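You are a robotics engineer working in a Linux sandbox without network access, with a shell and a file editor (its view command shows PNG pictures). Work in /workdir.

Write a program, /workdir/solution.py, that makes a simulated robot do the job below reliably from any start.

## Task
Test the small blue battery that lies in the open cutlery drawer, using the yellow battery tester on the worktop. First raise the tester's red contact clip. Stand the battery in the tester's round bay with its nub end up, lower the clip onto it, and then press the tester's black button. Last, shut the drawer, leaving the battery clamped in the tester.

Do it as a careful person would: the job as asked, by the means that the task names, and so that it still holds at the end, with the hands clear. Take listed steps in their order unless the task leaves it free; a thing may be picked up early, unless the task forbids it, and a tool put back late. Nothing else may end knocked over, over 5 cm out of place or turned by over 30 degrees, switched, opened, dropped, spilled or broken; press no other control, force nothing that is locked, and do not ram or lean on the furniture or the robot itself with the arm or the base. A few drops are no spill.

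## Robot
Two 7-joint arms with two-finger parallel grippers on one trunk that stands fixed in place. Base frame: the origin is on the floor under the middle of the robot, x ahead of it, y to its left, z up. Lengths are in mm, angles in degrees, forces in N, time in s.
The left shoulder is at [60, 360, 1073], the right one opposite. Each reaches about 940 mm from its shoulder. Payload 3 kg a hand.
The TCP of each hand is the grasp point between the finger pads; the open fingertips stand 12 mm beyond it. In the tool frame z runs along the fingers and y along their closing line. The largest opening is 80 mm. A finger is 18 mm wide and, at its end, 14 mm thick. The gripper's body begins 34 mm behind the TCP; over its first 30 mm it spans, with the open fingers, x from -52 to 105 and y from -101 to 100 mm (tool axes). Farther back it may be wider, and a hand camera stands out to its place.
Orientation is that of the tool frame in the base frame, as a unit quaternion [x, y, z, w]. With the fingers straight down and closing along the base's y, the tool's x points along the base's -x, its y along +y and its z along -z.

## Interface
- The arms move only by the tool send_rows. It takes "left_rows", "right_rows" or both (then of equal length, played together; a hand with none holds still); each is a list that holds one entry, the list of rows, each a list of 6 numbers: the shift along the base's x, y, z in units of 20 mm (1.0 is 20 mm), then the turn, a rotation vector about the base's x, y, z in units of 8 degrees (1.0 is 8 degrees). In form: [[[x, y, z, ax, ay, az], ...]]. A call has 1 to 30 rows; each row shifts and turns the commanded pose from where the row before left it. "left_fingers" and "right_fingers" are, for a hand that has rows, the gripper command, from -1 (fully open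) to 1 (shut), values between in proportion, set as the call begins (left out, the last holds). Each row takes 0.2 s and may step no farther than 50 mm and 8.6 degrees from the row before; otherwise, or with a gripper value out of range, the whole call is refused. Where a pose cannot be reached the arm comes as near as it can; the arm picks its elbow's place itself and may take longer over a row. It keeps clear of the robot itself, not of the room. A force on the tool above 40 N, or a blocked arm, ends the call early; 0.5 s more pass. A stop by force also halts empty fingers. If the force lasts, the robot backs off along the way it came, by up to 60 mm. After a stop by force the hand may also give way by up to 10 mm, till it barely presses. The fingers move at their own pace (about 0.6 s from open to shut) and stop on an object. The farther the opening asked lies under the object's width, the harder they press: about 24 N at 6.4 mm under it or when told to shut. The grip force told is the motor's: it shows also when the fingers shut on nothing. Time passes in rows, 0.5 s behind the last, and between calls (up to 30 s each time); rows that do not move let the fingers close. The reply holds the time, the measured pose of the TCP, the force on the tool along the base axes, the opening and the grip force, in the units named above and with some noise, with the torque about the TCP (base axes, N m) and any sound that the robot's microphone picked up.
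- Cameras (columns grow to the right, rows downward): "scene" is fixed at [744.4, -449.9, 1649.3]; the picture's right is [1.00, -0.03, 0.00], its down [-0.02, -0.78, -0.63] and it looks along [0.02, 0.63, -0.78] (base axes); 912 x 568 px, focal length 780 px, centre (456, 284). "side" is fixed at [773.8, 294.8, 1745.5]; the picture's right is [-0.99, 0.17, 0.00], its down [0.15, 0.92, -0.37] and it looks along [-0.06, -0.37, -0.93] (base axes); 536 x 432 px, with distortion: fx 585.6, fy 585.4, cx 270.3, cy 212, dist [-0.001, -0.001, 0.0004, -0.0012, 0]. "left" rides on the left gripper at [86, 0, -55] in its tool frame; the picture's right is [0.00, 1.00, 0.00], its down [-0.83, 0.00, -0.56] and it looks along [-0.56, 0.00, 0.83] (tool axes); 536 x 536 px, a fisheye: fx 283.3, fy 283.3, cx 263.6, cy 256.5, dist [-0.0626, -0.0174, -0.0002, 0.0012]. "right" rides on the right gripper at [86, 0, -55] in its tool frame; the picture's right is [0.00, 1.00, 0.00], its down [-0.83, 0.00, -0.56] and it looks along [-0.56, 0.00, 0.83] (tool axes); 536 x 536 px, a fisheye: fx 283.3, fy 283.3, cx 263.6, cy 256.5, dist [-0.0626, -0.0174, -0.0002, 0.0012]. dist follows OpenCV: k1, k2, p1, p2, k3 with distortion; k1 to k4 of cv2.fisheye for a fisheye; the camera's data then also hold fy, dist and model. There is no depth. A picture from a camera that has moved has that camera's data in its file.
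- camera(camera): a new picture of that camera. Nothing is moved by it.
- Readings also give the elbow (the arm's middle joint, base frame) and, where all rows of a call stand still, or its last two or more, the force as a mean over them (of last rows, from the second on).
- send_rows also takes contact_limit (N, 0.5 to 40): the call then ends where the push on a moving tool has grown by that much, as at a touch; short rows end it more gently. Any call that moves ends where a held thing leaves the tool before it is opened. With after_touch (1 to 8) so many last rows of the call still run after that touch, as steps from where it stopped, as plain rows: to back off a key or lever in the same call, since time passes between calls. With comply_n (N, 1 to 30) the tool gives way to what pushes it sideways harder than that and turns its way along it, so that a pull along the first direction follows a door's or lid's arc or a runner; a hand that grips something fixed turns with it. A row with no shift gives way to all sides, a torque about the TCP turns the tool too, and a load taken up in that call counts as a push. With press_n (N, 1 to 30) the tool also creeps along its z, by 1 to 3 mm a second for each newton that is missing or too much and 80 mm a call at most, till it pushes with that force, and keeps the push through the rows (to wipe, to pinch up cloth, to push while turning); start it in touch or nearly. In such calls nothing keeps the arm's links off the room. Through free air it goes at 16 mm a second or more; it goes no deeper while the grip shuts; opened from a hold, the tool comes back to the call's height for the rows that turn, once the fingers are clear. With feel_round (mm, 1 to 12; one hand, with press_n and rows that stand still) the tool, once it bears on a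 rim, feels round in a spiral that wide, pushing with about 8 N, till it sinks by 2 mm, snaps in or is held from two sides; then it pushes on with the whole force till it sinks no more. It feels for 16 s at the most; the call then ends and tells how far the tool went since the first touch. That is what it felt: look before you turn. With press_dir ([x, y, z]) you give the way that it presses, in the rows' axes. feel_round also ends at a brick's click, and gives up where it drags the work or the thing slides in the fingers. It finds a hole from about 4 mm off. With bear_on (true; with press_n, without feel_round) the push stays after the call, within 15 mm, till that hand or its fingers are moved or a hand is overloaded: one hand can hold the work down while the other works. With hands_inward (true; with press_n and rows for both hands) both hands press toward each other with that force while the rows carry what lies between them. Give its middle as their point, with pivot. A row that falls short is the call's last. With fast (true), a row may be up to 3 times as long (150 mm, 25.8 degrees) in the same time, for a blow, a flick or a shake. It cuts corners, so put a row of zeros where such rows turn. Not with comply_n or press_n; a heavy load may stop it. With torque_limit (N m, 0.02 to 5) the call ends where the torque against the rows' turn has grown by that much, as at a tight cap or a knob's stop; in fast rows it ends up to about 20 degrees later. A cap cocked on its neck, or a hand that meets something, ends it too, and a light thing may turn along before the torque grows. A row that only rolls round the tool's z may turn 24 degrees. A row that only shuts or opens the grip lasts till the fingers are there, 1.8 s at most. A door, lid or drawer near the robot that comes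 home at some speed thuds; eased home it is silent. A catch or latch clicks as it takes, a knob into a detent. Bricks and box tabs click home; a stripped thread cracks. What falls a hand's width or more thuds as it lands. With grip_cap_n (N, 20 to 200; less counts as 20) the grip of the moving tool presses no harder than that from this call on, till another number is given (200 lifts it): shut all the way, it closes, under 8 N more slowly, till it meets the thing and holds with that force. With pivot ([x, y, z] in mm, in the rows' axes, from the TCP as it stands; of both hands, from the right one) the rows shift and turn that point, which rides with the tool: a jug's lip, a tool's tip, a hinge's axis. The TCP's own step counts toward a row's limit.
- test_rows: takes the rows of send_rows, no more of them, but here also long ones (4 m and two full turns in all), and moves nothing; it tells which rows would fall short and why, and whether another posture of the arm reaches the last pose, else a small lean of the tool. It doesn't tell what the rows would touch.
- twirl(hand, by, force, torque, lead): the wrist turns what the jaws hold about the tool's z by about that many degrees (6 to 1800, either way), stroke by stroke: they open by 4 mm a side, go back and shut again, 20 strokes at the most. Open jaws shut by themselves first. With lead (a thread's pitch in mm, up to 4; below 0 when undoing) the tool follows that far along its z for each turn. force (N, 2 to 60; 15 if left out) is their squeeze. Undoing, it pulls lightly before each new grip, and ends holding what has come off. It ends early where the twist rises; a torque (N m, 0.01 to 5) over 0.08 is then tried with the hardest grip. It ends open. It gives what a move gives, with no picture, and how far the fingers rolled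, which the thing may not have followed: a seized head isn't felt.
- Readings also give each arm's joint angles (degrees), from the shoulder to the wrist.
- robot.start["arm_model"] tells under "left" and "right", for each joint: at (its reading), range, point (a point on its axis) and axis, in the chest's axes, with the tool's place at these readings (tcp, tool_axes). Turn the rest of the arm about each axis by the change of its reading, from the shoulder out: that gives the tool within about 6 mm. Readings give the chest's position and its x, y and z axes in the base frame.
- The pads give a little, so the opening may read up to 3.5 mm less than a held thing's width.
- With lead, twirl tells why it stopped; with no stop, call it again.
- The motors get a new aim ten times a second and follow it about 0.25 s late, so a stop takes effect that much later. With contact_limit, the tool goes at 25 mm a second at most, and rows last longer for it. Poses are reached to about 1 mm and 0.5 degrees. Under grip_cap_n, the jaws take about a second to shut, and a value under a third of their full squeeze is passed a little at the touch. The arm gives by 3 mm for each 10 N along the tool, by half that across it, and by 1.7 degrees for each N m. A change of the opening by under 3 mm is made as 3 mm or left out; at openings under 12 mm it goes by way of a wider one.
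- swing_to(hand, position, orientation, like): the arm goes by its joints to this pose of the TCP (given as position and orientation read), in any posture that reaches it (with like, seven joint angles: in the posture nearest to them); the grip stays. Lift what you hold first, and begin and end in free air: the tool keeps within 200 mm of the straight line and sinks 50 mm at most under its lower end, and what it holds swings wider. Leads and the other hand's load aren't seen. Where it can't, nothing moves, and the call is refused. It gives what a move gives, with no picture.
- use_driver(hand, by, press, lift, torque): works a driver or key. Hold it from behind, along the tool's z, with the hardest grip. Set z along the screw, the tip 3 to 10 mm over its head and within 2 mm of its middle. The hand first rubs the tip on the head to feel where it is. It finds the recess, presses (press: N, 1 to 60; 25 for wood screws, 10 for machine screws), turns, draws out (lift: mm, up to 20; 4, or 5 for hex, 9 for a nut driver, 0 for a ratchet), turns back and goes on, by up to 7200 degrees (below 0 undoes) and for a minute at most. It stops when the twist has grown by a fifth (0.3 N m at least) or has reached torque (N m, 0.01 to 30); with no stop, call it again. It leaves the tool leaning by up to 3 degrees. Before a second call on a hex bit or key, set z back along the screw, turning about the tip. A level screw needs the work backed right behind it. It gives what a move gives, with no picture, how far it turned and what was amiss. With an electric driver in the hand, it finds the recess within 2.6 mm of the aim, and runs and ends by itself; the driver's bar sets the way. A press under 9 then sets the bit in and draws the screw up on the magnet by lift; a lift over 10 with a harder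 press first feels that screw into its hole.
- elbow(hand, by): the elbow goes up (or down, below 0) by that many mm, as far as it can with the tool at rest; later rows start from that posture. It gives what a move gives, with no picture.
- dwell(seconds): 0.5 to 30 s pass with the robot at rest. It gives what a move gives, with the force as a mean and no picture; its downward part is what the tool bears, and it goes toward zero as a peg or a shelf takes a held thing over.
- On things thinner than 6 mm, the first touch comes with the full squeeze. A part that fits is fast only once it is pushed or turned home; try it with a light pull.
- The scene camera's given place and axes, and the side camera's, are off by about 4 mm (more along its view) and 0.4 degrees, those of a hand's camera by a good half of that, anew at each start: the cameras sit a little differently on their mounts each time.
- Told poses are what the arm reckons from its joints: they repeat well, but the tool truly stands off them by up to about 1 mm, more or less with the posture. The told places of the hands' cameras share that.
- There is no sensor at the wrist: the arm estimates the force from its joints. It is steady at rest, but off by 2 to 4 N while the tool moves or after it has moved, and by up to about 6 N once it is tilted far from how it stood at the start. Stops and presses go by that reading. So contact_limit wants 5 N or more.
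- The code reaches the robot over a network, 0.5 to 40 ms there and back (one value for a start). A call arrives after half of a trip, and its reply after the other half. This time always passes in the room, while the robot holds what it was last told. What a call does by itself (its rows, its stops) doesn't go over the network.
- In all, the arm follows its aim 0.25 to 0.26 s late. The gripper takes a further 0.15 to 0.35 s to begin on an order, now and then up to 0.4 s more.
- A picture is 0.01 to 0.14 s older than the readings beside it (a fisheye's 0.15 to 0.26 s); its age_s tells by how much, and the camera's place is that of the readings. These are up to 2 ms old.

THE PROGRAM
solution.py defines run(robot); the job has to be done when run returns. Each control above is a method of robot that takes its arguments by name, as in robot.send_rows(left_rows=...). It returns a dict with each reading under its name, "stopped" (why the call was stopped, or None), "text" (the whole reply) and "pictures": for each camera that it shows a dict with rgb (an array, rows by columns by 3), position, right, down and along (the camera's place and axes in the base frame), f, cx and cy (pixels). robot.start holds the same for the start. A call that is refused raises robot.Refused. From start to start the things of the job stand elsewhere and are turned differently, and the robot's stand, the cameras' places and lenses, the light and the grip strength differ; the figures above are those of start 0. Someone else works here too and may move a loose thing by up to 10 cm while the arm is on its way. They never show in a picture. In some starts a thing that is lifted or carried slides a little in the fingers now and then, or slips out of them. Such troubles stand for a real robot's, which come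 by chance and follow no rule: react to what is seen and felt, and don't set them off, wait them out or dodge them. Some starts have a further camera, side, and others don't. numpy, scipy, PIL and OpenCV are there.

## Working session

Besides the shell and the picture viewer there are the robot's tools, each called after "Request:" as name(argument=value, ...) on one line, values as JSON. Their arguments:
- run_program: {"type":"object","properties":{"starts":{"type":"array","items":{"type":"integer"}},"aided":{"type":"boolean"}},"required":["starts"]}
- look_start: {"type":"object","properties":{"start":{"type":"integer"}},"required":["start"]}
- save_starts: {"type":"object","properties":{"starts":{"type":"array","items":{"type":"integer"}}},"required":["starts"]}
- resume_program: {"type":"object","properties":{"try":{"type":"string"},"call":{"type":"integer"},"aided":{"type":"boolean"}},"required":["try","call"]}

Start 0 reads:
time_s: 0.0
left_position: [589.1, 276.7, 1157.4]
left_orientation: [0.0, 1.0, 0.0, 0.0]
left_force: [0.0, 0.0, 0.0]
left_ft_torque: [0.0, 0.0, 0.0]
left_width: 79.9
left_grasp_force: 0.1
left_joint angles: [5.1, -4.7, 3.7, 111.3, 0.3, 73.5, 8.7]
left_elbow: [115.0, 350.1, 1394.8]
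right_position: [640.6, -252.8, 1181.9]
right_orientation: [0.0, 1.0, 0.0, 0.0]
right_force: [0.0, 0.0, 0.0]
right_ft_torque: [0.0, 0.0, 0.0]
right_width: 79.9
right_grasp_force: 0.1
right_joint angles: [5.8, 5.0, 4.9, 95.9, -0.4, 79.1, 10.7]
right_elbow: [168.1, -342.1, 1381.1]
chest position: [0.2, 0.1, 1072.8]
chest axes: [[1.0, 0.0, 0.0], [0.0, 1.0, 0.0], [0.0, 0.0, 1.0]]
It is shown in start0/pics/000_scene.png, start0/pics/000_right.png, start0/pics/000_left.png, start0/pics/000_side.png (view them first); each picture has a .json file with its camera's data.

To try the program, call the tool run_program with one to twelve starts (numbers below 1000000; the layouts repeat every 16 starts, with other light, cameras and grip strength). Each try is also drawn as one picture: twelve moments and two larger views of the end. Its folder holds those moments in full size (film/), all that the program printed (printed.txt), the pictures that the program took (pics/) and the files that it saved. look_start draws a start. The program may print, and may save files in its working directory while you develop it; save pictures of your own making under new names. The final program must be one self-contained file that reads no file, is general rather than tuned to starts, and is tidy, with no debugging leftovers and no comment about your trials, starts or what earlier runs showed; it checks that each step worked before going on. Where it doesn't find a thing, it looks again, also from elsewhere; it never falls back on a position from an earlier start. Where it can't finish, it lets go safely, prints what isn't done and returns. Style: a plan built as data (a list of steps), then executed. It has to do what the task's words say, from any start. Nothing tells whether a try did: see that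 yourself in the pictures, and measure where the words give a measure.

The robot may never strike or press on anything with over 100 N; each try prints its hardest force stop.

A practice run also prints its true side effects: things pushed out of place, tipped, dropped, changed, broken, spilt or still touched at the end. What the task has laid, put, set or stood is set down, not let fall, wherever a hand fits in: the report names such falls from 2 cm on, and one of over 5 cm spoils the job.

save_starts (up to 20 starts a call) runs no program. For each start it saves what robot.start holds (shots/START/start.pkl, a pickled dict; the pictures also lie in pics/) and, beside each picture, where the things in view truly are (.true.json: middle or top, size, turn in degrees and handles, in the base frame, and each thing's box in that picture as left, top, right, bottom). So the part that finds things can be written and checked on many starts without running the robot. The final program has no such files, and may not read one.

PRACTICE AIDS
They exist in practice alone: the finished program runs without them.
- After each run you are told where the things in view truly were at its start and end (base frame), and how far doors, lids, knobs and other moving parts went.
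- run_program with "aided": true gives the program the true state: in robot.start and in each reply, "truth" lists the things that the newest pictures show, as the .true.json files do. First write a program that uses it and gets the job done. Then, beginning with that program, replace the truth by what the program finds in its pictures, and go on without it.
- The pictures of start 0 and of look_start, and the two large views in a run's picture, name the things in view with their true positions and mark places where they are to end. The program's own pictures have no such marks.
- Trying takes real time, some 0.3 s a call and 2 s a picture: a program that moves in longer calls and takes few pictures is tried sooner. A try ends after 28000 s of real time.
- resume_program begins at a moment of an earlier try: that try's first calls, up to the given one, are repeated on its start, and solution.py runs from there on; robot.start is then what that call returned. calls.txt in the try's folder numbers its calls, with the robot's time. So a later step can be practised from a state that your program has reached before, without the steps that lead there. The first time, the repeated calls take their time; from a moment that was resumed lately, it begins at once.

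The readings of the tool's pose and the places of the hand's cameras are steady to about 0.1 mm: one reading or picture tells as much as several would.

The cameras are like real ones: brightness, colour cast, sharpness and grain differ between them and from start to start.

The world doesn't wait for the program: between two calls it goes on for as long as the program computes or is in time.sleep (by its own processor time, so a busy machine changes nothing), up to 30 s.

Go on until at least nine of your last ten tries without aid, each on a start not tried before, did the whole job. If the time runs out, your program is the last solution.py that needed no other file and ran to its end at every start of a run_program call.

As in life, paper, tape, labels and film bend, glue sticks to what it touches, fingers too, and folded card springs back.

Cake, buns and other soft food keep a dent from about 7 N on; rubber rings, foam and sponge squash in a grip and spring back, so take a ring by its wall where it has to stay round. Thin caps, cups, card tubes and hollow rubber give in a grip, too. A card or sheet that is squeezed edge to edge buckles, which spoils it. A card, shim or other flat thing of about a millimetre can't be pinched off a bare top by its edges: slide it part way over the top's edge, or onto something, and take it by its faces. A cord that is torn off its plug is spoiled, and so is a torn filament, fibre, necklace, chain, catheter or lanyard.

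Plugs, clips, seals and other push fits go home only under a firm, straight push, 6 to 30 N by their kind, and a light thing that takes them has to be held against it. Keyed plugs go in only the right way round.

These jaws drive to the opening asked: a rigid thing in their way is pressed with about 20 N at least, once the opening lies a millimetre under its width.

```bash
cd /workdir; ls -laR . | head -60; cat start0/pics/*.json; nproc; free -g; python3 -c "import cv2, scipy, numpy; print(cv2.__version__, scipy.__version__, numpy.__version__)"; python3 --version
```

```text
.:
total 16
drwxr-xr-x  4 agent agent 4096 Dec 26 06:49 .
drwxr-xr-x 22 root  root  4096 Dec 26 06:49 ..
drwxr-xr-x  2 agent agent 4096 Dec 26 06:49 pics
drwxr-xr-x  3 agent agent 4096 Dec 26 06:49 start0

./pics:
total 8
drwxr-xr-x 2 agent agent 4096 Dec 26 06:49 .
drwxr-xr-x 4 agent agent 4096 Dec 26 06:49 ..

./start0:
total 12
drwxr-xr-x 3 agent agent 4096 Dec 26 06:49 .
drwxr-xr-x 4 agent agent 4096 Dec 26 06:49 ..
drwxr-xr-x 2 agent agent 4096 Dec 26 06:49 pics

./start0/pics:
total 1780
drwxr-xr-x 2 agent agent   4096 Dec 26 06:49 .
drwxr-xr-x 3 agent agent   4096 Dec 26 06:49 ..
-rw-r--r-- 1 agent agent    273 Jan  1  1970 000_left.json
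-rw-r--r-- 1 agent agent 367083 Jan  1  1970 000_left.png
-rw-r--r-- 1 agent agent    272 Jan  1  1970 000_right.json
-rw-r--r-- 1 agent agent 402600 Jan  1  1970 000_right.png
-rw-r--r-- 1 agent agent    197 Jan  1  1970 000_scene.json
-rw-r--r-- 1 agent agent 691462 Jan  1  1970 000_scene.png
-rw-r--r-- 1 agent agent    271 Jan  1  1970 000_side.json
-rw-r--r-- 1 agent agent 327697 Jan  1  1970 000_side.png
{"position": [503.7, 276.6, 1211.3], "right": [-0.0001, 1.0, -0.0003], "down": [0.8269, 0.0002, 0.5624], "along": [0.5624, -0.0002, -0.8269], "f": 283.3, "cx": 263.6, "cy": 256.5, "fy": 283.3, "dist": [-0.0626, -0.0174, -0.0002, 0.0012], "model": "fisheye", "age_s": 0.209}{"position": [554.9, -252.5, 1236.3], "right": [-0.0008, 1.0, -0.0003], "down": [0.8268, 0.0009, 0.5625], "along": [0.5625, 0.0003, -0.8268], "f": 283.3, "cx": 263.6, "cy": 256.5, "fy": 283.3, "dist": [-0.0626, -0.0174, -0.0002, 0.0012], "model": "fisheye", "age_s": 0.23}{"position": [744.4, -449.9, 1649.3], "right": [0.9996, -0.0291, 0.0], "down": [-0.0226, -0.7767, -0.6294], "along": [0.0183, 0.6291, -0.7771], "f": 780.3, "cx": 456.0, "cy": 284.0, "age_s": 0.038}{"position": [773.8, 294.8, 1745.5], "right": [-0.986, 0.1669, 0.0], "down": [0.155, 0.9155, -0.3714], "along": [-0.062, -0.3662, -0.9285], "f": 585.6, "cx": 270.3, "cy": 212.0, "fy": 585.4, "dist": [-0.001, -0.001, 0.0004, -0.0012, 0], "model": "radial", "age_s": 0.033}2
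               total        used        free      shared  buff/cache   available
Mem:               3           0           3           0           0           3
Swap:              0           0           0
4.12.0 1.16.1 2.3.5
Python 3.13.15
```

View /workdir/start0/pics/000_scene.png

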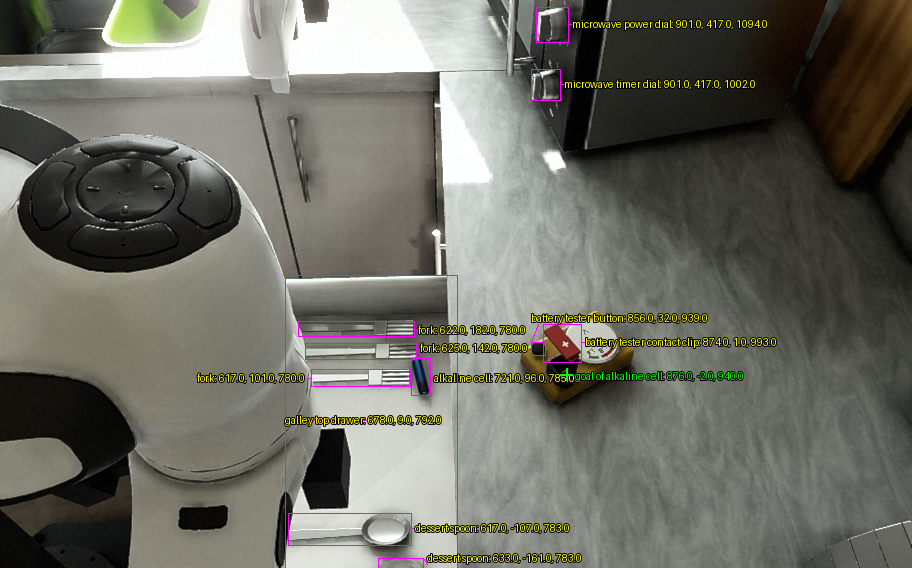

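View /workdir/start0/pics/000_right.png

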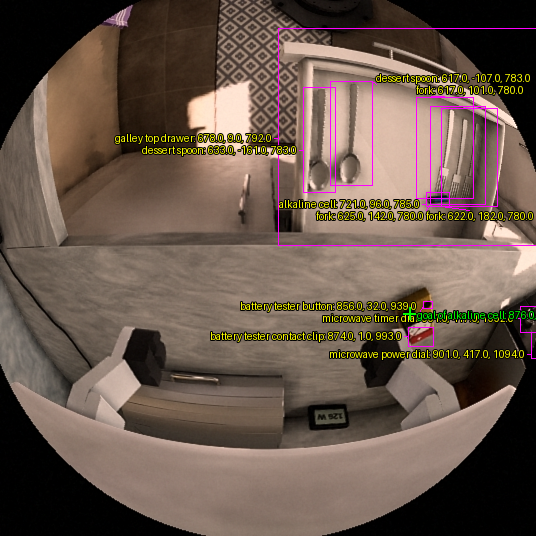

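View /workdir/start0/pics/000_left.png

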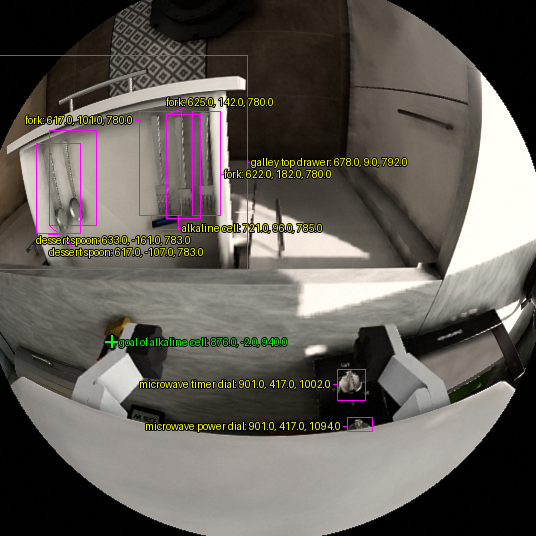

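View /workdir/start0/pics/000_side.png

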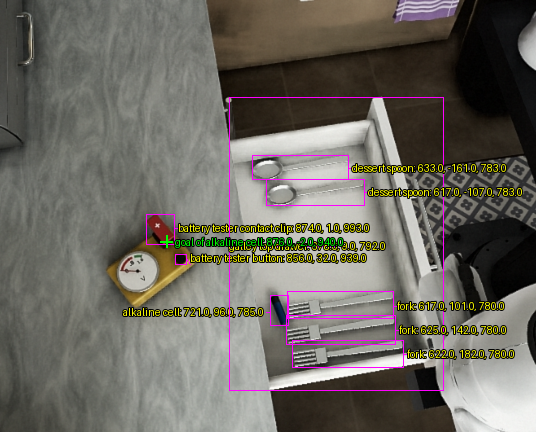

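Request:
save_starts(starts=[0,1,2,3,4,5,6,7,8,9,10,11,12,13,14,15])

```text
shots/0: start.pkl, pics/000_scene.true.json, pics/000_right.true.json, pics/000_left.true.json, pics/000_side.true.json
shots/1: start.pkl, pics/000_scene.true.json, pics/000_right.true.json, pics/000_left.true.json, pics/000_side.true.json
shots/2: start.pkl, pics/000_scene.true.json, pics/000_right.true.json, pics/000_left.true.json, pics/000_side.true.json
shots/3: start.pkl, pics/000_scene.true.json, pics/000_right.true.json, pics/000_left.true.json, pics/000_side.true.json
shots/4: start.pkl, pics/000_scene.true.json, pics/000_right.true.json, pics/000_left.true.json, pics/000_side.true.json
shots/5: start.pkl, pics/000_scene.true.json, pics/000_right.true.json, pics/000_left.true.json, pics/000_side.true.json
shots/6: start.pkl, pics/000_scene.true.json, pics/000_right.true.json, pics/000_left.true.json, pics/000_side.true.json
shots/7: start.pkl, pics/000_scene.true.json, pics/000_right.true.json, pics/000_left.true.json, pics/000_side.true.json
shots/8: start.pkl, pics/000_scene.true.json, pics/000_right.true.json, pics/000_left.true.json, pics/000_side.true.json
shots/9: start.pkl, pics/000_scene.true.json, pics/000_right.true.json, pics/000_left.true.json, pics/000_side.true.json
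shots/10: start.pkl, pics/000_scene.true.json, pics/000_right.true.json, pics/000_left.true.json, pics/000_side.true.json
shots/11: start.pkl, pics/000_scene.true.json, pics/000_right.true.json, pics/000_left.true.json, pics/000_side.true.json
shots/12: start.pkl, pics/000_scene.true.json, pics/000_right.true.json, pics/000_left.true.json, pics/000_side.true.json
shots/13: start.pkl, pics/000_scene.true.json, pics/000_right.true.json, pics/000_left.true.json, pics/000_side.true.json
shots/14: start.pkl, pics/000_scene.true.json, pics/000_right.true.json, pics/000_left.true.json, pics/000_side.true.json
shots/15: start.pkl, pics/000_scene.true.json, pics/000_right.true.json, pics/000_left.true.json, pics/000_side.true.json
```

```bash
cd /workdir; ls shots/0 shots/0/pics; cat shots/0/pics/000_scene.true.json; echo; cat shots/0/pics/000_side.true.json; python3 -c "
import pickle
d=pickle.load(open('shots/0/start.pkl','rb'))
for k,v in d.items():
    if k!='pictures': print(k,':',v)
for k,v in d['pictures'].items(): print(k,{a:(b if a!='rgb' else b.shape) for a,b in v.items()})
"
```

```text
shots/0:
pics
start.pkl

shots/0/pics:
000_left.json
000_left.png
000_left.true.json
000_right.json
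000_right.png
000_right.true.json
000_scene.json
000_scene.png
000_scene.true.json
000_side.json
000_side.png
000_side.true.json
{"time_s": 0.0, "things": [{"name": "battery tester contact clip", "centre": [874.0, 1.0, 993.0], "handles": [[866.0, 14.0, 993.0]], "moves": "turns", "axis": [0.87, 0.5, 0.0], "pivot": [884.0, -16.0, 991.0], "now": -0.0, "shut_open": [0.0, 110.0], "box": [543, 324, 581, 362]}, {"name": "alkaline cell", "centre": [721.0, 96.0, 785.0], "size": [50.0, 14.0, 14.0], "yaw": -78.0, "tilt": 0, "foot_top_z": [778.0, 792.0], "box": [411, 358, 430, 395]}, {"name": "battery tester bay", "top": [876.0, -2.0, 940.0], "size": [16.0, 16.0], "yaw": -150.0}, {"name": "battery tester button", "centre": [856.0, 32.0, 939.0], "handles": [[856.0, 32.0, 941.0]], "moves": "slides", "axis": [0.0, 0.0, -1.0], "now": -0.0, "shut_open": [0.0, 2.0], "box": [531, 342, 545, 355]}, {"name": "galley top drawer", "centre": [678.0, 9.0, 792.0], "handles": [[447.0, 9.0, 808.0]], "moves": "slides", "axis": [-1.0, 0.0, 0.0], "now": 300.0, "shut_open": [0.0, 377.0], "box": [285, 275, 457, 568]}, {"name": "microwave power dial", "centre": [901.0, 417.0, 1094.0], "handles": [[901.0, 417.0, 1094.0]], "moves": "turns", "axis": [0.98, 0.21, 0.0], "pivot": [914.0, 420.0, 1094.0], "now": 180.0, "shut_open": [0.0, 180.0], "box": [536, 7, 568, 42]}, {"name": "microwave timer dial", "centre": [901.0, 417.0, 1002.0], "handles": [[901.0, 417.0, 1002.0]], "moves": "turns", "axis": [0.98, 0.21, 0.0], "pivot": [914.0, 420.0, 1002.0], "now": 0.0, "shut_open": [0.0, 300.0], "box": [531, 69, 560, 100]}, {"name": "fork", "centre": [622.0, 182.0, 780.0], "size": [24.0, 180.0, 4.0], "yaw": -92.0, "tilt": 0, "foot_top_z": [778.0, 782.0], "box": [298, 321, 414, 336]}, {"name": "fork", "centre": [625.0, 142.0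, 780.0], "size": [24.0, 180.0, 4.0], "yaw": -91.0, "tilt": 0, "foot_top_z": [778.0, 782.0], "box": [305, 343, 416, 359]}, {"name": "dessert spoon", "centre": [633.0, -161.0, 783.0], "size": [38.0, 176.0, 10.0], "yaw": -89.0, "tilt": 0, "foot_top_z": [778.0, 788.0], "box": [378, 558, 423, 568]}, {"name": "fork", "centre": [617.0, 101.0, 780.0], "size": [24.0, 180.0, 4.0], "yaw": -91.0, "tilt": 0, "foot_top_z": [778.0, 782.0], "box": [311, 369, 410, 386]}, {"name": "dessert spoon", "centre": [617.0, -107.0, 783.0], "size": [38.0, 176.0, 10.0], "yaw": -89.0, "tilt": 0, "foot_top_z": [778.0, 788.0], "box": [288, 513, 411, 545]}]}
{"time_s": 0.0, "things": [{"name": "battery tester contact clip", "centre": [874.0, 1.0, 993.0], "handles": [[866.0, 14.0, 993.0]], "moves": "turns", "axis": [0.87, 0.5, 0.0], "pivot": [884.0, -16.0, 991.0], "now": -0.0, "shut_open": [0.0, 110.0], "box": [146, 214, 174, 244]}, {"name": "alkaline cell", "centre": [721.0, 96.0, 785.0], "size": [50.0, 14.0, 14.0], "yaw": -78.0, "tilt": 0, "foot_top_z": [778.0, 792.0], "box": [270, 295, 288, 325]}, {"name": "battery tester bay", "top": [876.0, -2.0, 940.0], "size": [16.0, 16.0], "yaw": -150.0}, {"name": "battery tester button", "centre": [856.0, 32.0, 939.0], "handles": [[856.0, 32.0, 941.0]], "moves": "slides", "axis": [0.0, 0.0, -1.0], "now": -0.0, "shut_open": [0.0, 2.0], "box": [175, 254, 186, 264]}, {"name": "galley top drawer", "centre": [678.0, 9.0, 792.0], "handles": [[447.0, 9.0, 808.0]], "moves": "slides", "axis": [-1.0, 0.0, 0.0], "now": 300.0, "shut_open": [0.0, 377.0], "box": [229, 97, 443, 390]}, {"name": "microwave power dial", "centre": [901.0, 417.0, 1094.0], "handles": [[901.0, 417.0, 1094.0]], "moves": "turns", "axis": [0.98, 0.21, 0.0], "pivot": [914.0, 420.0, 1094.0], "now": 180.0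, "shut_open": [0.0, 180.0]}, {"name": "microwave timer dial", "centre": [901.0, 417.0, 1002.0], "handles": [[901.0, 417.0, 1002.0]], "moves": "turns", "axis": [0.98, 0.21, 0.0], "pivot": [914.0, 420.0, 1002.0], "now": 0.0, "shut_open": [0.0, 300.0]}, {"name": "fork", "centre": [622.0, 182.0, 780.0], "size": [24.0, 180.0, 4.0], "yaw": -92.0, "tilt": 0, "foot_top_z": [778.0, 782.0], "box": [292, 340, 403, 367]}, {"name": "fork", "centre": [625.0, 142.0, 780.0], "size": [24.0, 180.0, 4.0], "yaw": -91.0, "tilt": 0, "foot_top_z": [778.0, 782.0], "box": [286, 315, 395, 344]}, {"name": "dessert spoon", "centre": [633.0, -161.0, 783.0], "size": [38.0, 176.0, 10.0], "yaw": -89.0, "tilt": 0, "foot_top_z": [778.0, 788.0], "box": [252, 155, 348, 179]}, {"name": "fork", "centre": [617.0, 101.0, 780.0], "size": [24.0, 180.0, 4.0], "yaw": -91.0, "tilt": 0, "foot_top_z": [778.0, 782.0], "box": [287, 291, 393, 318]}, {"name": "dessert spoon", "centre": [617.0, -107.0, 783.0], "size": [38.0, 176.0, 10.0], "yaw": -89.0, "tilt": 0, "foot_top_z": [778.0, 788.0], "box": [266, 179, 364, 205]}]}stopped : None
text : time_s: 0.0
left_position: [589.1, 276.7, 1157.4]
left_orientation: [0.0, 1.0, 0.0, 0.0]
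left_force: [0.0, 0.0, 0.0]
left_ft_torque: [0.0, 0.0, 0.0]
left_width: 79.9
left_grasp_force: 0.1
left_joint angles: [5.1, -4.7, 3.7, 111.3, 0.3, 73.5, 8.7]
left_elbow: [115.0, 350.1, 1394.8]
right_position: [640.6, -252.8, 1181.9]
right_orientation: [0.0, 1.0, 0.0, 0.0]
right_force: [0.0, 0.0, 0.0]
right_ft_torque: [0.0, 0.0, 0.0]
right_width: 79.9
right_grasp_force: 0.1
right_joint angles: [5.8, 5.0, 4.9, 95.9, -0.4, 79.1, 10.7]
right_elbow: [168.1, -342.1, 1381.1]
chest position: [0.2, 0.1, 1072.8]
chest axes: [[1.0, 0.0, 0.0], [0.0, 1.0, 0.0], [0.0, 0.0, 1.0]]
time_s : 0.0
left_position : [589.1, 276.7, 1157.4]
left_orientation : [0.0, 1.0, 0.0, 0.0]
left_force : [0.0, 0.0, 0.0]
left_ft_torque : [0.0, 0.0, 0.0]
left_width : 79.9
left_grasp_force : 0.1
left_joint angles : [5.1, -4.7, 3.7, 111.3, 0.3, 73.5, 8.7]
left_elbow : [115.0, 350.1, 1394.8]
right_position : [640.6, -252.8, 1181.9]
right_orientation : [0.0, 1.0, 0.0, 0.0]
right_force : [0.0, 0.0, 0.0]
right_ft_torque : [0.0, 0.0, 0.0]
right_width : 79.9
right_grasp_force : 0.1
right_joint angles : [5.8, 5.0, 4.9, 95.9, -0.4, 79.1, 10.7]
right_elbow : [168.1, -342.1, 1381.1]
chest position : [0.2, 0.1, 1072.8]
chest axes : [[1.0, 0.0, 0.0], [0.0, 1.0, 0.0], [0.0, 0.0, 1.0]]
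arm_model : {'left': {'at': [5.13, -4.72, 3.67, 111.26, 0.31, 73.47, 8.69], 'range': [[-164.0, 164.0], [-99.0, 99.0], [-164.0, 164.0], [6.0, 174.0], [-164.0, 164.0], [-33.0, 179.0], [-209.0, 119.0]], 'point': [[60.0, 360.0, 0.0], [60.0, 360.0, 0.0], [34.1, 362.3, 314.9], [115.4, 349.7, 321.7], [502.4, 290.0, 291.4], [502.4, 290.0, 291.4], [589.3, 276.7, 184.4]], 'axis': [[0.0, 0.0, -1.0], [0.0895, 0.996, 0.0], [0.0819, -0.0074, -0.9966], [0.1529, 0.9882, 0.0053], [-0.9475, 0.145, 0.2848], [0.1513, 0.9885, 0.0001], [0.0003, -0.0001, 1.0]], 'slides': [False, False, False, False, False, False, False], 'tcp': [589.3, 276.7, 84.4], 'tool_axes': [[-1.0, 0.0003, 0.0003], [0.0003, 1.0, 0.0001], [-0.0003, 0.0001, -1.0]]}, 'right': {'at': [5.76, 5.02, 4.95, 95.94, -0.44, 79.06, 10.75], 'range': [[-164.0, 164.0], [-99.0, 99.0], [-164.0, 164.0], [6.0, 174.0], [-164.0, 164.0], [-33.0, 179.0], [-209.0, 119.0]], 'point': [[60.0, -360.0, 0.0], [60.0, -360.0, 0.0], [87.5, -357.2, 314.8], [168.3, -341.9, 307.6], [554.1, -269.2, 315.7], [554.1, -269.2, 315.7], [640.6, -252.7, 208.7]], 'axis': [[0.0, 0.0, 1.0], [-0.1003, 0.995, 0.0], [0.0871, 0.0088, 0.9962], [-0.1854, 0.9826, 0.0075], [0.9645, 0.1834, -0.1898], [-0.1868, 0.9824, 0.0001], [0.0, 0.0001, -1.0]], 'slides': [False, False, False, False, False, False, False], 'tcp': [640.6, -252.7, 108.7], 'tool_axes': [[-1.0, -0.0003, 0.0], [-0.0003, 1.0, 0.0001], [0.0, 0.0001, -1.0]]}}
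scene {'position': array([ 744.4, -449.9, 1649.3]), 'right': array([ 0.9996, -0.0291,  0.    ]), 'down': array([-0.0226, -0.7767, -0.6294]), 'along': array([ 0.0183,  0.6291, -0.7771]), 'f': 780.3, 'cx': 456.0, 'cy': 284.0, 'age_s': 0.038, 'rgb': (568, 912, 3)}
right {'position': array([ 554.9, -252.5, 1236.3]), 'right': array([-8.e-04,  1.e+00, -3.e-04]), 'down': array([0.8268, 0.0009, 0.5625]), 'along': array([ 5.625e-01,  3.000e-04, -8.268e-01]), 'f': 283.3, 'cx': 263.6, 'cy': 256.5, 'fy': 283.3, 'dist': array([-0.0626, -0.0174, -0.0002,  0.0012]), 'model': 'fisheye', 'age_s': 0.23, 'rgb': (536, 536, 3)}
left {'position': array([ 503.7,  276.6, 1211.3]), 'right': array([-1.e-04,  1.e+00, -3.e-04]), 'down': array([8.269e-01, 2.000e-04, 5.624e-01]), 'along': array([ 5.624e-01, -2.000e-04, -8.269e-01]), 'f': 283.3, 'cx': 263.6, 'cy': 256.5, 'fy': 283.3, 'dist': array([-0.0626, -0.0174, -0.0002,  0.0012]), 'model': 'fisheye', 'age_s': 0.209, 'rgb': (536, 536, 3)}
side {'position': array([ 773.8,  294.8, 1745.5]), 'right': array([-0.986 ,  0.1669,  0.    ]), 'down': array([ 0.155 ,  0.9155, -0.3714]), 'along': array([-0.062 , -0.3662, -0.9285]), 'f': 585.6, 'cx': 270.3, 'cy': 212.0, 'fy': 585.4, 'dist': array([-0.001 , -0.001 ,  0.0004, -0.0012,  0.    ]), 'model': 'radial', 'age_s': 0.033, 'rgb': (432, 536, 3)}
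```

```bash
cd /workdir; cat > summ.py <<'E'
import json,pickle,glob,sys
import numpy as np
for s in map(int,sys.argv[1:]):
    d=pickle.load(open(f'shots/{s}/start.pkl','rb'))
    T={}
    other=[]
    for f in glob.glob(f'shots/{s}/pics/*.true.json'):
        for t in json.load(open(f))['things']:
            key=t['name']+str(t.get('centre',''))
            T[key]=t
    print('==',s,list(d['pictures']),'L',d['left_position'],'R',d['right_position'],'chest',d['chest position'], 'scene',d['pictures']['scene']['position'])
    for k,t in sorted(T.items()):
        n=t['name']
        if 'clip' in n: print('  clip',t['centre'],t['handles'],t['axis'],t['pivot'],t['now'])
        elif 'cell' in n: print('  cell',t['centre'],t['size'],t['yaw'],t['tilt'])
        elif 'bay' in n: print('  bay',t['top'],t['size'],t['yaw'])
        elif 'button' in n and 'tester' in n: print('  button',t['centre'])
        elif 'drawer' in n: print('  ',n,t['centre'],t['handles'],t['axis'],t['now'],t['shut_open'])
        else: other.append((n,[int(x) for x in t.get('centre',t.get('top'))]))
    print('  ',other)
E
python3 summ.py $(seq 0 15)
```

```text
== 0 ['scene', 'right', 'left', 'side'] L [589.1, 276.7, 1157.4] R [640.6, -252.8, 1181.9] chest [0.2, 0.1, 1072.8] scene [ 744.4 -449.9 1649.3]
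  cell [721.0, 96.0, 785.0] [50.0, 14.0, 14.0] -78.0 0
  bay [876.0, -2.0, 940.0] [16.0, 16.0] -150.0
  button [856.0, 32.0, 939.0]
  clip [874.0, 1.0, 993.0] [[866.0, 14.0, 993.0]] [0.87, 0.5, 0.0] [884.0, -16.0, 991.0] -0.0
   galley top drawer [678.0, 9.0, 792.0] [[447.0, 9.0, 808.0]] [-1.0, 0.0, 0.0] 300.0 [0.0, 377.0]
   [('dessert spoon', [617, -107, 783]), ('dessert spoon', [633, -161, 783]), ('fork', [617, 101, 780]), ('fork', [622, 182, 780]), ('fork', [625, 142, 780]), ('microwave power dial', [901, 417, 1094]), ('microwave timer dial', [901, 417, 1002])]
== 1 ['scene', 'right', 'left', 'side'] L [554.1, 190.4, 1246.6] R [622.2, -220.7, 1175.1] chest [0.1, -0.1, 1073.0] scene [ 516.1 -781.4 1820. ]
  cell [551.0, -45.0, 785.0] [50.0, 14.0, 14.0] -106.0 0
  bay [805.0, -1.0, 940.0] [16.0, 16.0] -150.0
  button [785.0, 33.0, 939.0]
  clip [803.0, 2.0, 993.0] [[795.0, 15.0, 993.0]] [0.87, 0.5, 0.0] [813.0, -15.0, 991.0] -0.0
   galley top drawer [678.0, -41.0, 792.0] [[447.0, -41.0, 808.0]] [-1.0, 0.0, 0.0] 300.0 [0.0, 377.0]
   [('battery tester', [830, 31, 948]), ('dessert spoon', [617, -158, 783]), ('dessert spoon', [633, -211, 783]), ('microwave power dial', [901, 367, 1094])]
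== 2 ['scene', 'right', 'left', 'side'] L [610.9, 248.5, 1230.4] R [579.5, -184.4, 1193.2] chest [-0.1, -0.1, 1072.7] scene [ 544.  -589.1 1457.5]
  cell [562.0, -97.0, 785.0] [50.0, 14.0, 14.0] -105.0 0
  bay [705.0, 44.0, 940.0] [16.0, 16.0] -150.0
  button [685.0, 78.0, 939.0]
  clip [703.0, 47.0, 993.0] [[695.0, 60.0, 993.0]] [0.87, 0.5, 0.0] [713.0, 30.0, 991.0] -0.0
   galley top drawer [578.0, -41.0, 792.0] [[347.0, -41.0, 808.0]] [-1.0, 0.0, 0.0] 300.0 [0.0, 377.0]
   [('battery tester needle', [756, 84, 940]), ('battery tester', [730, 76, 948]), ('dessert spoon', [517, -158, 783]), ('dessert spoon', [533, -211, 783]), ('microwave door', [783, 583, 1044]), ('microwave power dial', [801, 367, 1094]), ('microwave timer dial', [801, 367, 1002])]
== 3 ['scene', 'right', 'left', 'side'] L [627.6, 292.2, 1166.7] R [508.7, -227.0, 1258.5] chest [0.2, -0.1, 1072.7] scene [ 672.4 -497.3 1649. ]
  cell [577.0, -66.0, 785.0] [50.0, 14.0, 14.0] 159.0 0
  bay [805.0, 26.0, 940.0] [16.0, 16.0] -150.0
  button [785.0, 60.0, 939.0]
  clip [803.0, 29.0, 993.0] [[795.0, 42.0, 993.0]] [0.87, 0.5, 0.0] [813.0, 12.0, 991.0] -0.0
   galley top drawer [678.0, -41.0, 792.0] [[447.0, -41.0, 808.0]] [-1.0, 0.0, 0.0] 300.0 [0.0, 377.0]
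   [('battery tester needle', [856, 66, 940]), ('battery tester', [830, 58, 948]), ('fork', [622, 132, 780]), ('fork', [625, 92, 780]), ('microwave door', [883, 583, 1044]), ('microwave power dial', [901, 367, 1094]), ('microwave timer dial', [901, 367, 1002])]
== 4 ['scene', 'right', 'left', 'side'] L [523.5, 281.0, 1157.2] R [652.7, -251.2, 1210.1] chest [-0.1, 0.1, 1073.0] scene [ 642.9  622.4 1505. ]
  cell [557.0, -97.0, 785.0] [50.0, 14.0, 14.0] -106.0 0
  bay [805.0, 40.0, 940.0] [16.0, 16.0] -150.0
  button [785.0, 74.0, 939.0]
  clip [803.0, 43.0, 993.0] [[795.0, 56.0, 993.0]] [0.87, 0.5, 0.0] [813.0, 26.0, 991.0] -0.0
   galley top drawer [678.0, -41.0, 792.0] [[447.0, -41.0, 808.0]] [-1.0, 0.0, 0.0] 300.0 [0.0, 377.0]
   [('battery tester needle', [856, 80, 940]), ('battery tester', [830, 72, 948]), ('dessert spoon', [617, -157, 783]), ('dessert spoon', [633, -211, 783]), ('fork', [622, 132, 780]), ('fork', [625, 92, 780]), ('microwave power dial', [901, 367, 1094]), ('microwave timer dial', [901, 367, 1002])]
== 5 ['scene', 'right', 'left', 'side'] L [501.6, 185.4, 1193.6] R [526.9, -196.2, 1207.4] chest [0.1, 0.0, 1073.0] scene [ 729.3  607.1 1481.8]
  cell [637.0, 22.0, 785.0] [50.0, 14.0, 14.0] -9.0 0
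  bay [844.0, -2.0, 940.0] [16.0, 16.0] -150.0
  button [824.0, 32.0, 939.0]
  clip [842.0, 1.0, 993.0] [[834.0, 14.0, 993.0]] [0.87, 0.5, 0.0] [852.0, -16.0, 991.0] -0.0
   galley top drawer [678.0, 9.0, 792.0] [[447.0, 9.0, 808.0]] [-1.0, 0.0, 0.0] 300.0 [0.0, 377.0]
   [('dessert spoon', [617, -108, 783]), ('dessert spoon', [633, -161, 783]), ('fork', [617, 101, 780]), ('fork', [622, 182, 780]), ('fork', [625, 142, 780])]
== 6 ['scene', 'right', 'left', 'side'] L [552.5, 233.3, 1191.9] R [538.1, -192.2, 1191.5] chest [0.0, -0.0, 1072.8] scene [ 815.5  497.7 1589.2]
  cell [683.0, 7.0, 785.0] [50.0, 14.0, 14.0] -45.0 0
  bay [805.0, -20.0, 940.0] [16.0, 16.0] -150.0
  button [785.0, 14.0, 939.0]
  clip [803.0, -17.0, 993.0] [[795.0, -4.0, 993.0]] [0.87, 0.5, 0.0] [813.0, -34.0, 991.0] -0.0
   galley top drawer [678.0, -41.0, 792.0] [[447.0, -41.0, 808.0]] [-1.0, 0.0, 0.0] 300.0 [0.0, 377.0]
   [('battery tester needle', [856, 20, 940]), ('battery tester', [830, 12, 948]), ('dessert spoon', [617, -158, 783]), ('dessert spoon', [633, -211, 783]), ('fork', [622, 132, 780]), ('fork', [625, 92, 780]), ('microwave power dial', [901, 367, 1094]), ('microwave timer dial', [901, 367, 1002])]
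== 7 ['scene', 'right', 'left', 'side'] L [577.0, 304.1, 1219.9] R [587.5, -140.8, 1195.6] chest [0.1, -0.1, 1072.9] scene [ 805.5 -389.4 1593.4]
  cell [687.0, -68.0, 785.0] [50.0, 14.0, 14.0] -151.0 0
  bay [805.0, 117.0, 940.0] [16.0, 16.0] -150.0
  button [785.0, 151.0, 939.0]
  clip [803.0, 120.0, 993.0] [[795.0, 133.0, 993.0]] [0.87, 0.5, 0.0] [813.0, 103.0, 991.0] -0.0
   galley top drawer [678.0, -41.0, 792.0] [[447.0, -41.0, 808.0]] [-1.0, 0.0, 0.0] 300.0 [0.0, 377.0]
   [('battery tester', [830, 149, 948]), ('dessert spoon', [617, -158, 783]), ('dessert spoon', [633, -211, 783]), ('microwave power dial', [901, 367, 1094]), ('microwave timer dial', [901, 367, 1002])]
== 8 ['scene', 'right', 'left', 'side'] L [558.5, 318.8, 1255.9] R [484.7, -181.6, 1238.2] chest [-0.2, -0.1, 1073.0] scene [ 445.2 -560.1 1495.2]
  cell [514.0, 3.0, 785.0] [50.0, 14.0, 14.0] 173.0 0
  bay [705.0, -3.0, 940.0] [16.0, 16.0] -150.0
  button [685.0, 31.0, 939.0]
  clip [703.0, 0.0, 993.0] [[695.0, 13.0, 993.0]] [0.87, 0.5, 0.0] [713.0, -17.0, 991.0] -0.0
   galley top drawer [578.0, 59.0, 792.0] [[347.0, 59.0, 808.0]] [-1.0, 0.0, 0.0] 300.0 [0.0, 377.0]
   [('battery tester', [730, 29, 948]), ('microwave power dial', [801, 467, 1094]), ('microwave timer dial', [801, 467, 1002])]
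== 9 ['scene', 'right', 'left', 'side'] L [509.4, 224.7, 1211.0] R [538.0, -138.4, 1260.5] chest [0.0, -0.0, 1073.1] scene [ 756.8 -396.6 1619.4]
  cell [500.0, 9.0, 785.0] [50.0, 14.0, 14.0] 6.0 0
  bay [755.0, 90.0, 940.0] [16.0, 16.0] -150.0
  button [735.0, 124.0, 939.0]
  clip [753.0, 93.0, 993.0] [[745.0, 106.0, 993.0]] [0.87, 0.5, 0.0] [763.0, 76.0, 991.0] -0.0
   galley top drawer [628.0, 9.0, 792.0] [[397.0, 9.0, 808.0]] [-1.0, 0.0, 0.0] 300.0 [0.0, 377.0]
   [('battery tester needle', [806, 130, 940]), ('battery tester', [780, 122, 948]), ('fork', [572, 182, 780]), ('fork', [575, 142, 780]), ('microwave power dial', [851, 417, 1094]), ('microwave timer dial', [851, 417, 1002])]
== 10 ['scene', 'right', 'left', 'side'] L [520.0, 271.5, 1215.8] R [599.2, -194.9, 1170.7] chest [-0.2, 0.1, 1072.8] scene [ 813.7  695.7 1444.1]
  cell [792.0, 74.0, 785.0] [50.0, 14.0, 14.0] -34.0 0
  bay [855.0, 113.0, 940.0] [16.0, 16.0] -150.0
  button [835.0, 147.0, 939.0]
  clip [853.0, 116.0, 993.0] [[845.0, 129.0, 993.0]] [0.87, 0.5, 0.0] [863.0, 99.0, 991.0] -0.0
   galley top drawer [728.0, -41.0, 792.0] [[497.0, -41.0, 808.0]] [-1.0, 0.0, 0.0] 300.0 [0.0, 377.0]
   [('dessert spoon', [667, -158, 783]), ('dessert spoon', [683, -211, 783])]
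== 11 ['scene', 'right', 'left', 'side'] L [613.9, 288.3, 1243.2] R [587.1, -237.2, 1210.1] chest [-0.1, 0.0, 1073.1] scene [ 452.1  668.2 1435. ]
  cell [733.0, 17.0, 785.0] [50.0, 14.0, 14.0] 21.0 0
  bay [855.0, 61.0, 940.0] [16.0, 16.0] -150.0
  button [835.0, 95.0, 939.0]
  clip [853.0, 64.0, 993.0] [[845.0, 77.0, 993.0]] [0.87, 0.5, 0.0] [863.0, 47.0, 991.0] -0.0
   galley top drawer [728.0, -41.0, 792.0] [[497.0, -41.0, 808.0]] [-1.0, 0.0, 0.0] 300.0 [0.0, 377.0]
   [('dessert spoon', [667, -158, 783]), ('dessert spoon', [683, -211, 783]), ('microwave power dial', [951, 367, 1094]), ('microwave timer dial', [951, 367, 1002])]
== 12 ['scene', 'right', 'left', 'side'] L [494.9, 181.4, 1252.1] R [607.6, -325.6, 1183.7] chest [0.1, -0.1, 1072.9] scene [ 736.   399.2 1627.4]
  cell [632.0, -38.0, 785.0] [50.0, 14.0, 14.0] -117.0 0
  bay [705.0, -16.0, 940.0] [16.0, 16.0] -150.0
  button [685.0, 18.0, 939.0]
  clip [703.0, -13.0, 993.0] [[695.0, 0.0, 993.0]] [0.87, 0.5, 0.0] [713.0, -30.0, 991.0] -0.0
   galley top drawer [578.0, -41.0, 792.0] [[347.0, -41.0, 808.0]] [-1.0, 0.0, 0.0] 300.0 [0.0, 377.0]
   [('battery tester needle', [756, 24, 940]), ('battery tester', [730, 16, 948]), ('dessert spoon', [517, -158, 783]), ('dessert spoon', [533, -211, 783]), ('microwave power dial', [801, 367, 1094]), ('microwave timer dial', [801, 367, 1002])]
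== 13 ['scene', 'right', 'left', 'side'] L [472.7, 201.8, 1214.7] R [479.7, -213.7, 1160.8] chest [0.2, 0.1, 1073.0] scene [ 800.7  750.6 1836.8]
  cell [606.0, -33.0, 785.0] [50.0, 14.0, 14.0] -40.0 0
  bay [805.0, -35.0, 940.0] [16.0, 16.0] -150.0
  button [785.0, -1.0, 939.0]
  clip [803.0, -32.0, 993.0] [[795.0, -19.0, 993.0]] [0.87, 0.5, 0.0] [813.0, -49.0, 991.0] -0.0
   galley top drawer [678.0, 9.0, 792.0] [[447.0, 9.0, 808.0]] [-1.0, 0.0, 0.0] 300.0 [0.0, 377.0]
   [('dessert spoon', [617, -108, 783]), ('dessert spoon', [633, -161, 783])]
== 14 ['scene', 'right', 'left', 'side'] L [533.7, 317.8, 1191.3] R [644.0, -267.4, 1166.8] chest [0.1, 0.0, 1073.1] scene [ 554.5  979.3 1655.3]
  cell [637.0, -1.0, 785.0] [50.0, 14.0, 14.0] -5.0 0
  bay [705.0, 8.0, 940.0] [16.0, 16.0] -150.0
  button [685.0, 42.0, 939.0]
  clip [703.0, 11.0, 993.0] [[695.0, 24.0, 993.0]] [0.87, 0.5, 0.0] [713.0, -6.0, 991.0] -0.0
   galley top drawer [578.0, 59.0, 792.0] [[347.0, 59.0, 808.0]] [-1.0, 0.0, 0.0] 300.0 [0.0, 377.0]
   [('battery tester', [730, 40, 948]), ('bread bin lid', [1018, -345, 992]), ('dessert spoon', [533, -111, 783]), ('fork', [517, 151, 780]), ('fork', [522, 232, 780]), ('fork', [525, 192, 780]), ('microwave power dial', [801, 467, 1094]), ('microwave timer dial', [801, 467, 1002])]
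== 15 ['scene', 'right', 'left', 'side'] L [499.4, 241.9, 1217.5] R [545.5, -243.1, 1263.5] chest [0.0, 0.1, 1073.0] scene [ 628.9  663.3 1438.3]
  cell [632.0, 78.0, 785.0] [50.0, 14.0, 14.0] 179.0 0
  bay [705.0, 14.0, 940.0] [16.0, 16.0] -150.0
  button [685.0, 48.0, 939.0]
  clip [703.0, 17.0, 993.0] [[695.0, 30.0, 993.0]] [0.87, 0.5, 0.0] [713.0, 0.0, 991.0] -0.0
   galley top drawer [578.0, 59.0, 792.0] [[347.0, 59.0, 808.0]] [-1.0, 0.0, 0.0] 300.0 [0.0, 377.0]
   [('battery tester needle', [756, 54, 940]), ('battery tester', [730, 46, 948]), ('fork', [517, 151, 780]), ('fork', [522, 232, 780]), ('fork', [525, 192, 780]), ('microwave power dial', [801, 467, 1094]), ('microwave timer dial', [801, 467, 1002])]
```

```bash
cd /workdir; mkdir -p v; cat > mont.py <<'E'
import sys,cv2,numpy as np
def mont(imgs,cols,out,scale=1.0,labels=None):
    h=max(i.shape[0] for i in imgs); w=max(i.shape[1] for i in imgs)
    rows=(len(imgs)+cols-1)//cols
    M=np.zeros((rows*h,cols*w,3),np.uint8)
    for k,i in enumerate(imgs):
        i=i.copy()
        if labels: cv2.putText(i,str(labels[k]),(5,22),0,0.7,(0,255,255),2)
        M[k//cols*h:k//cols*h+i.shape[0],k%cols*w:k%cols*w+i.shape[1]]=i
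    if scale!=1: M=cv2.resize(M,None,fx=scale,fy=scale,interpolation=cv2.INTER_AREA if scale<1 else cv2.INTER_CUBIC)
    cv2.imwrite(out,M)
if __name__=='__main__':
    out,cols,scale=sys.argv[1],int(sys.argv[2]),float(sys.argv[3])
    fs=sys.argv[4:]
    mont([cv2.imread(f) for f in fs],cols,out,scale,[f.split('/')[-3]+'/'+f.split('/')[-1][:-4] if f.count('/')>1 else f for f in fs])
E
python3 mont.py v/a.png 3 0.7 $(for i in $(seq 0 8); do echo shots/$i/pics/000_scene.png; done); python3 mont.py v/b.png 3 0.7 $(for i in $(seq 9 15); do echo shots/$i/pics/000_scene.png; done)
```

```text
(no output)
```

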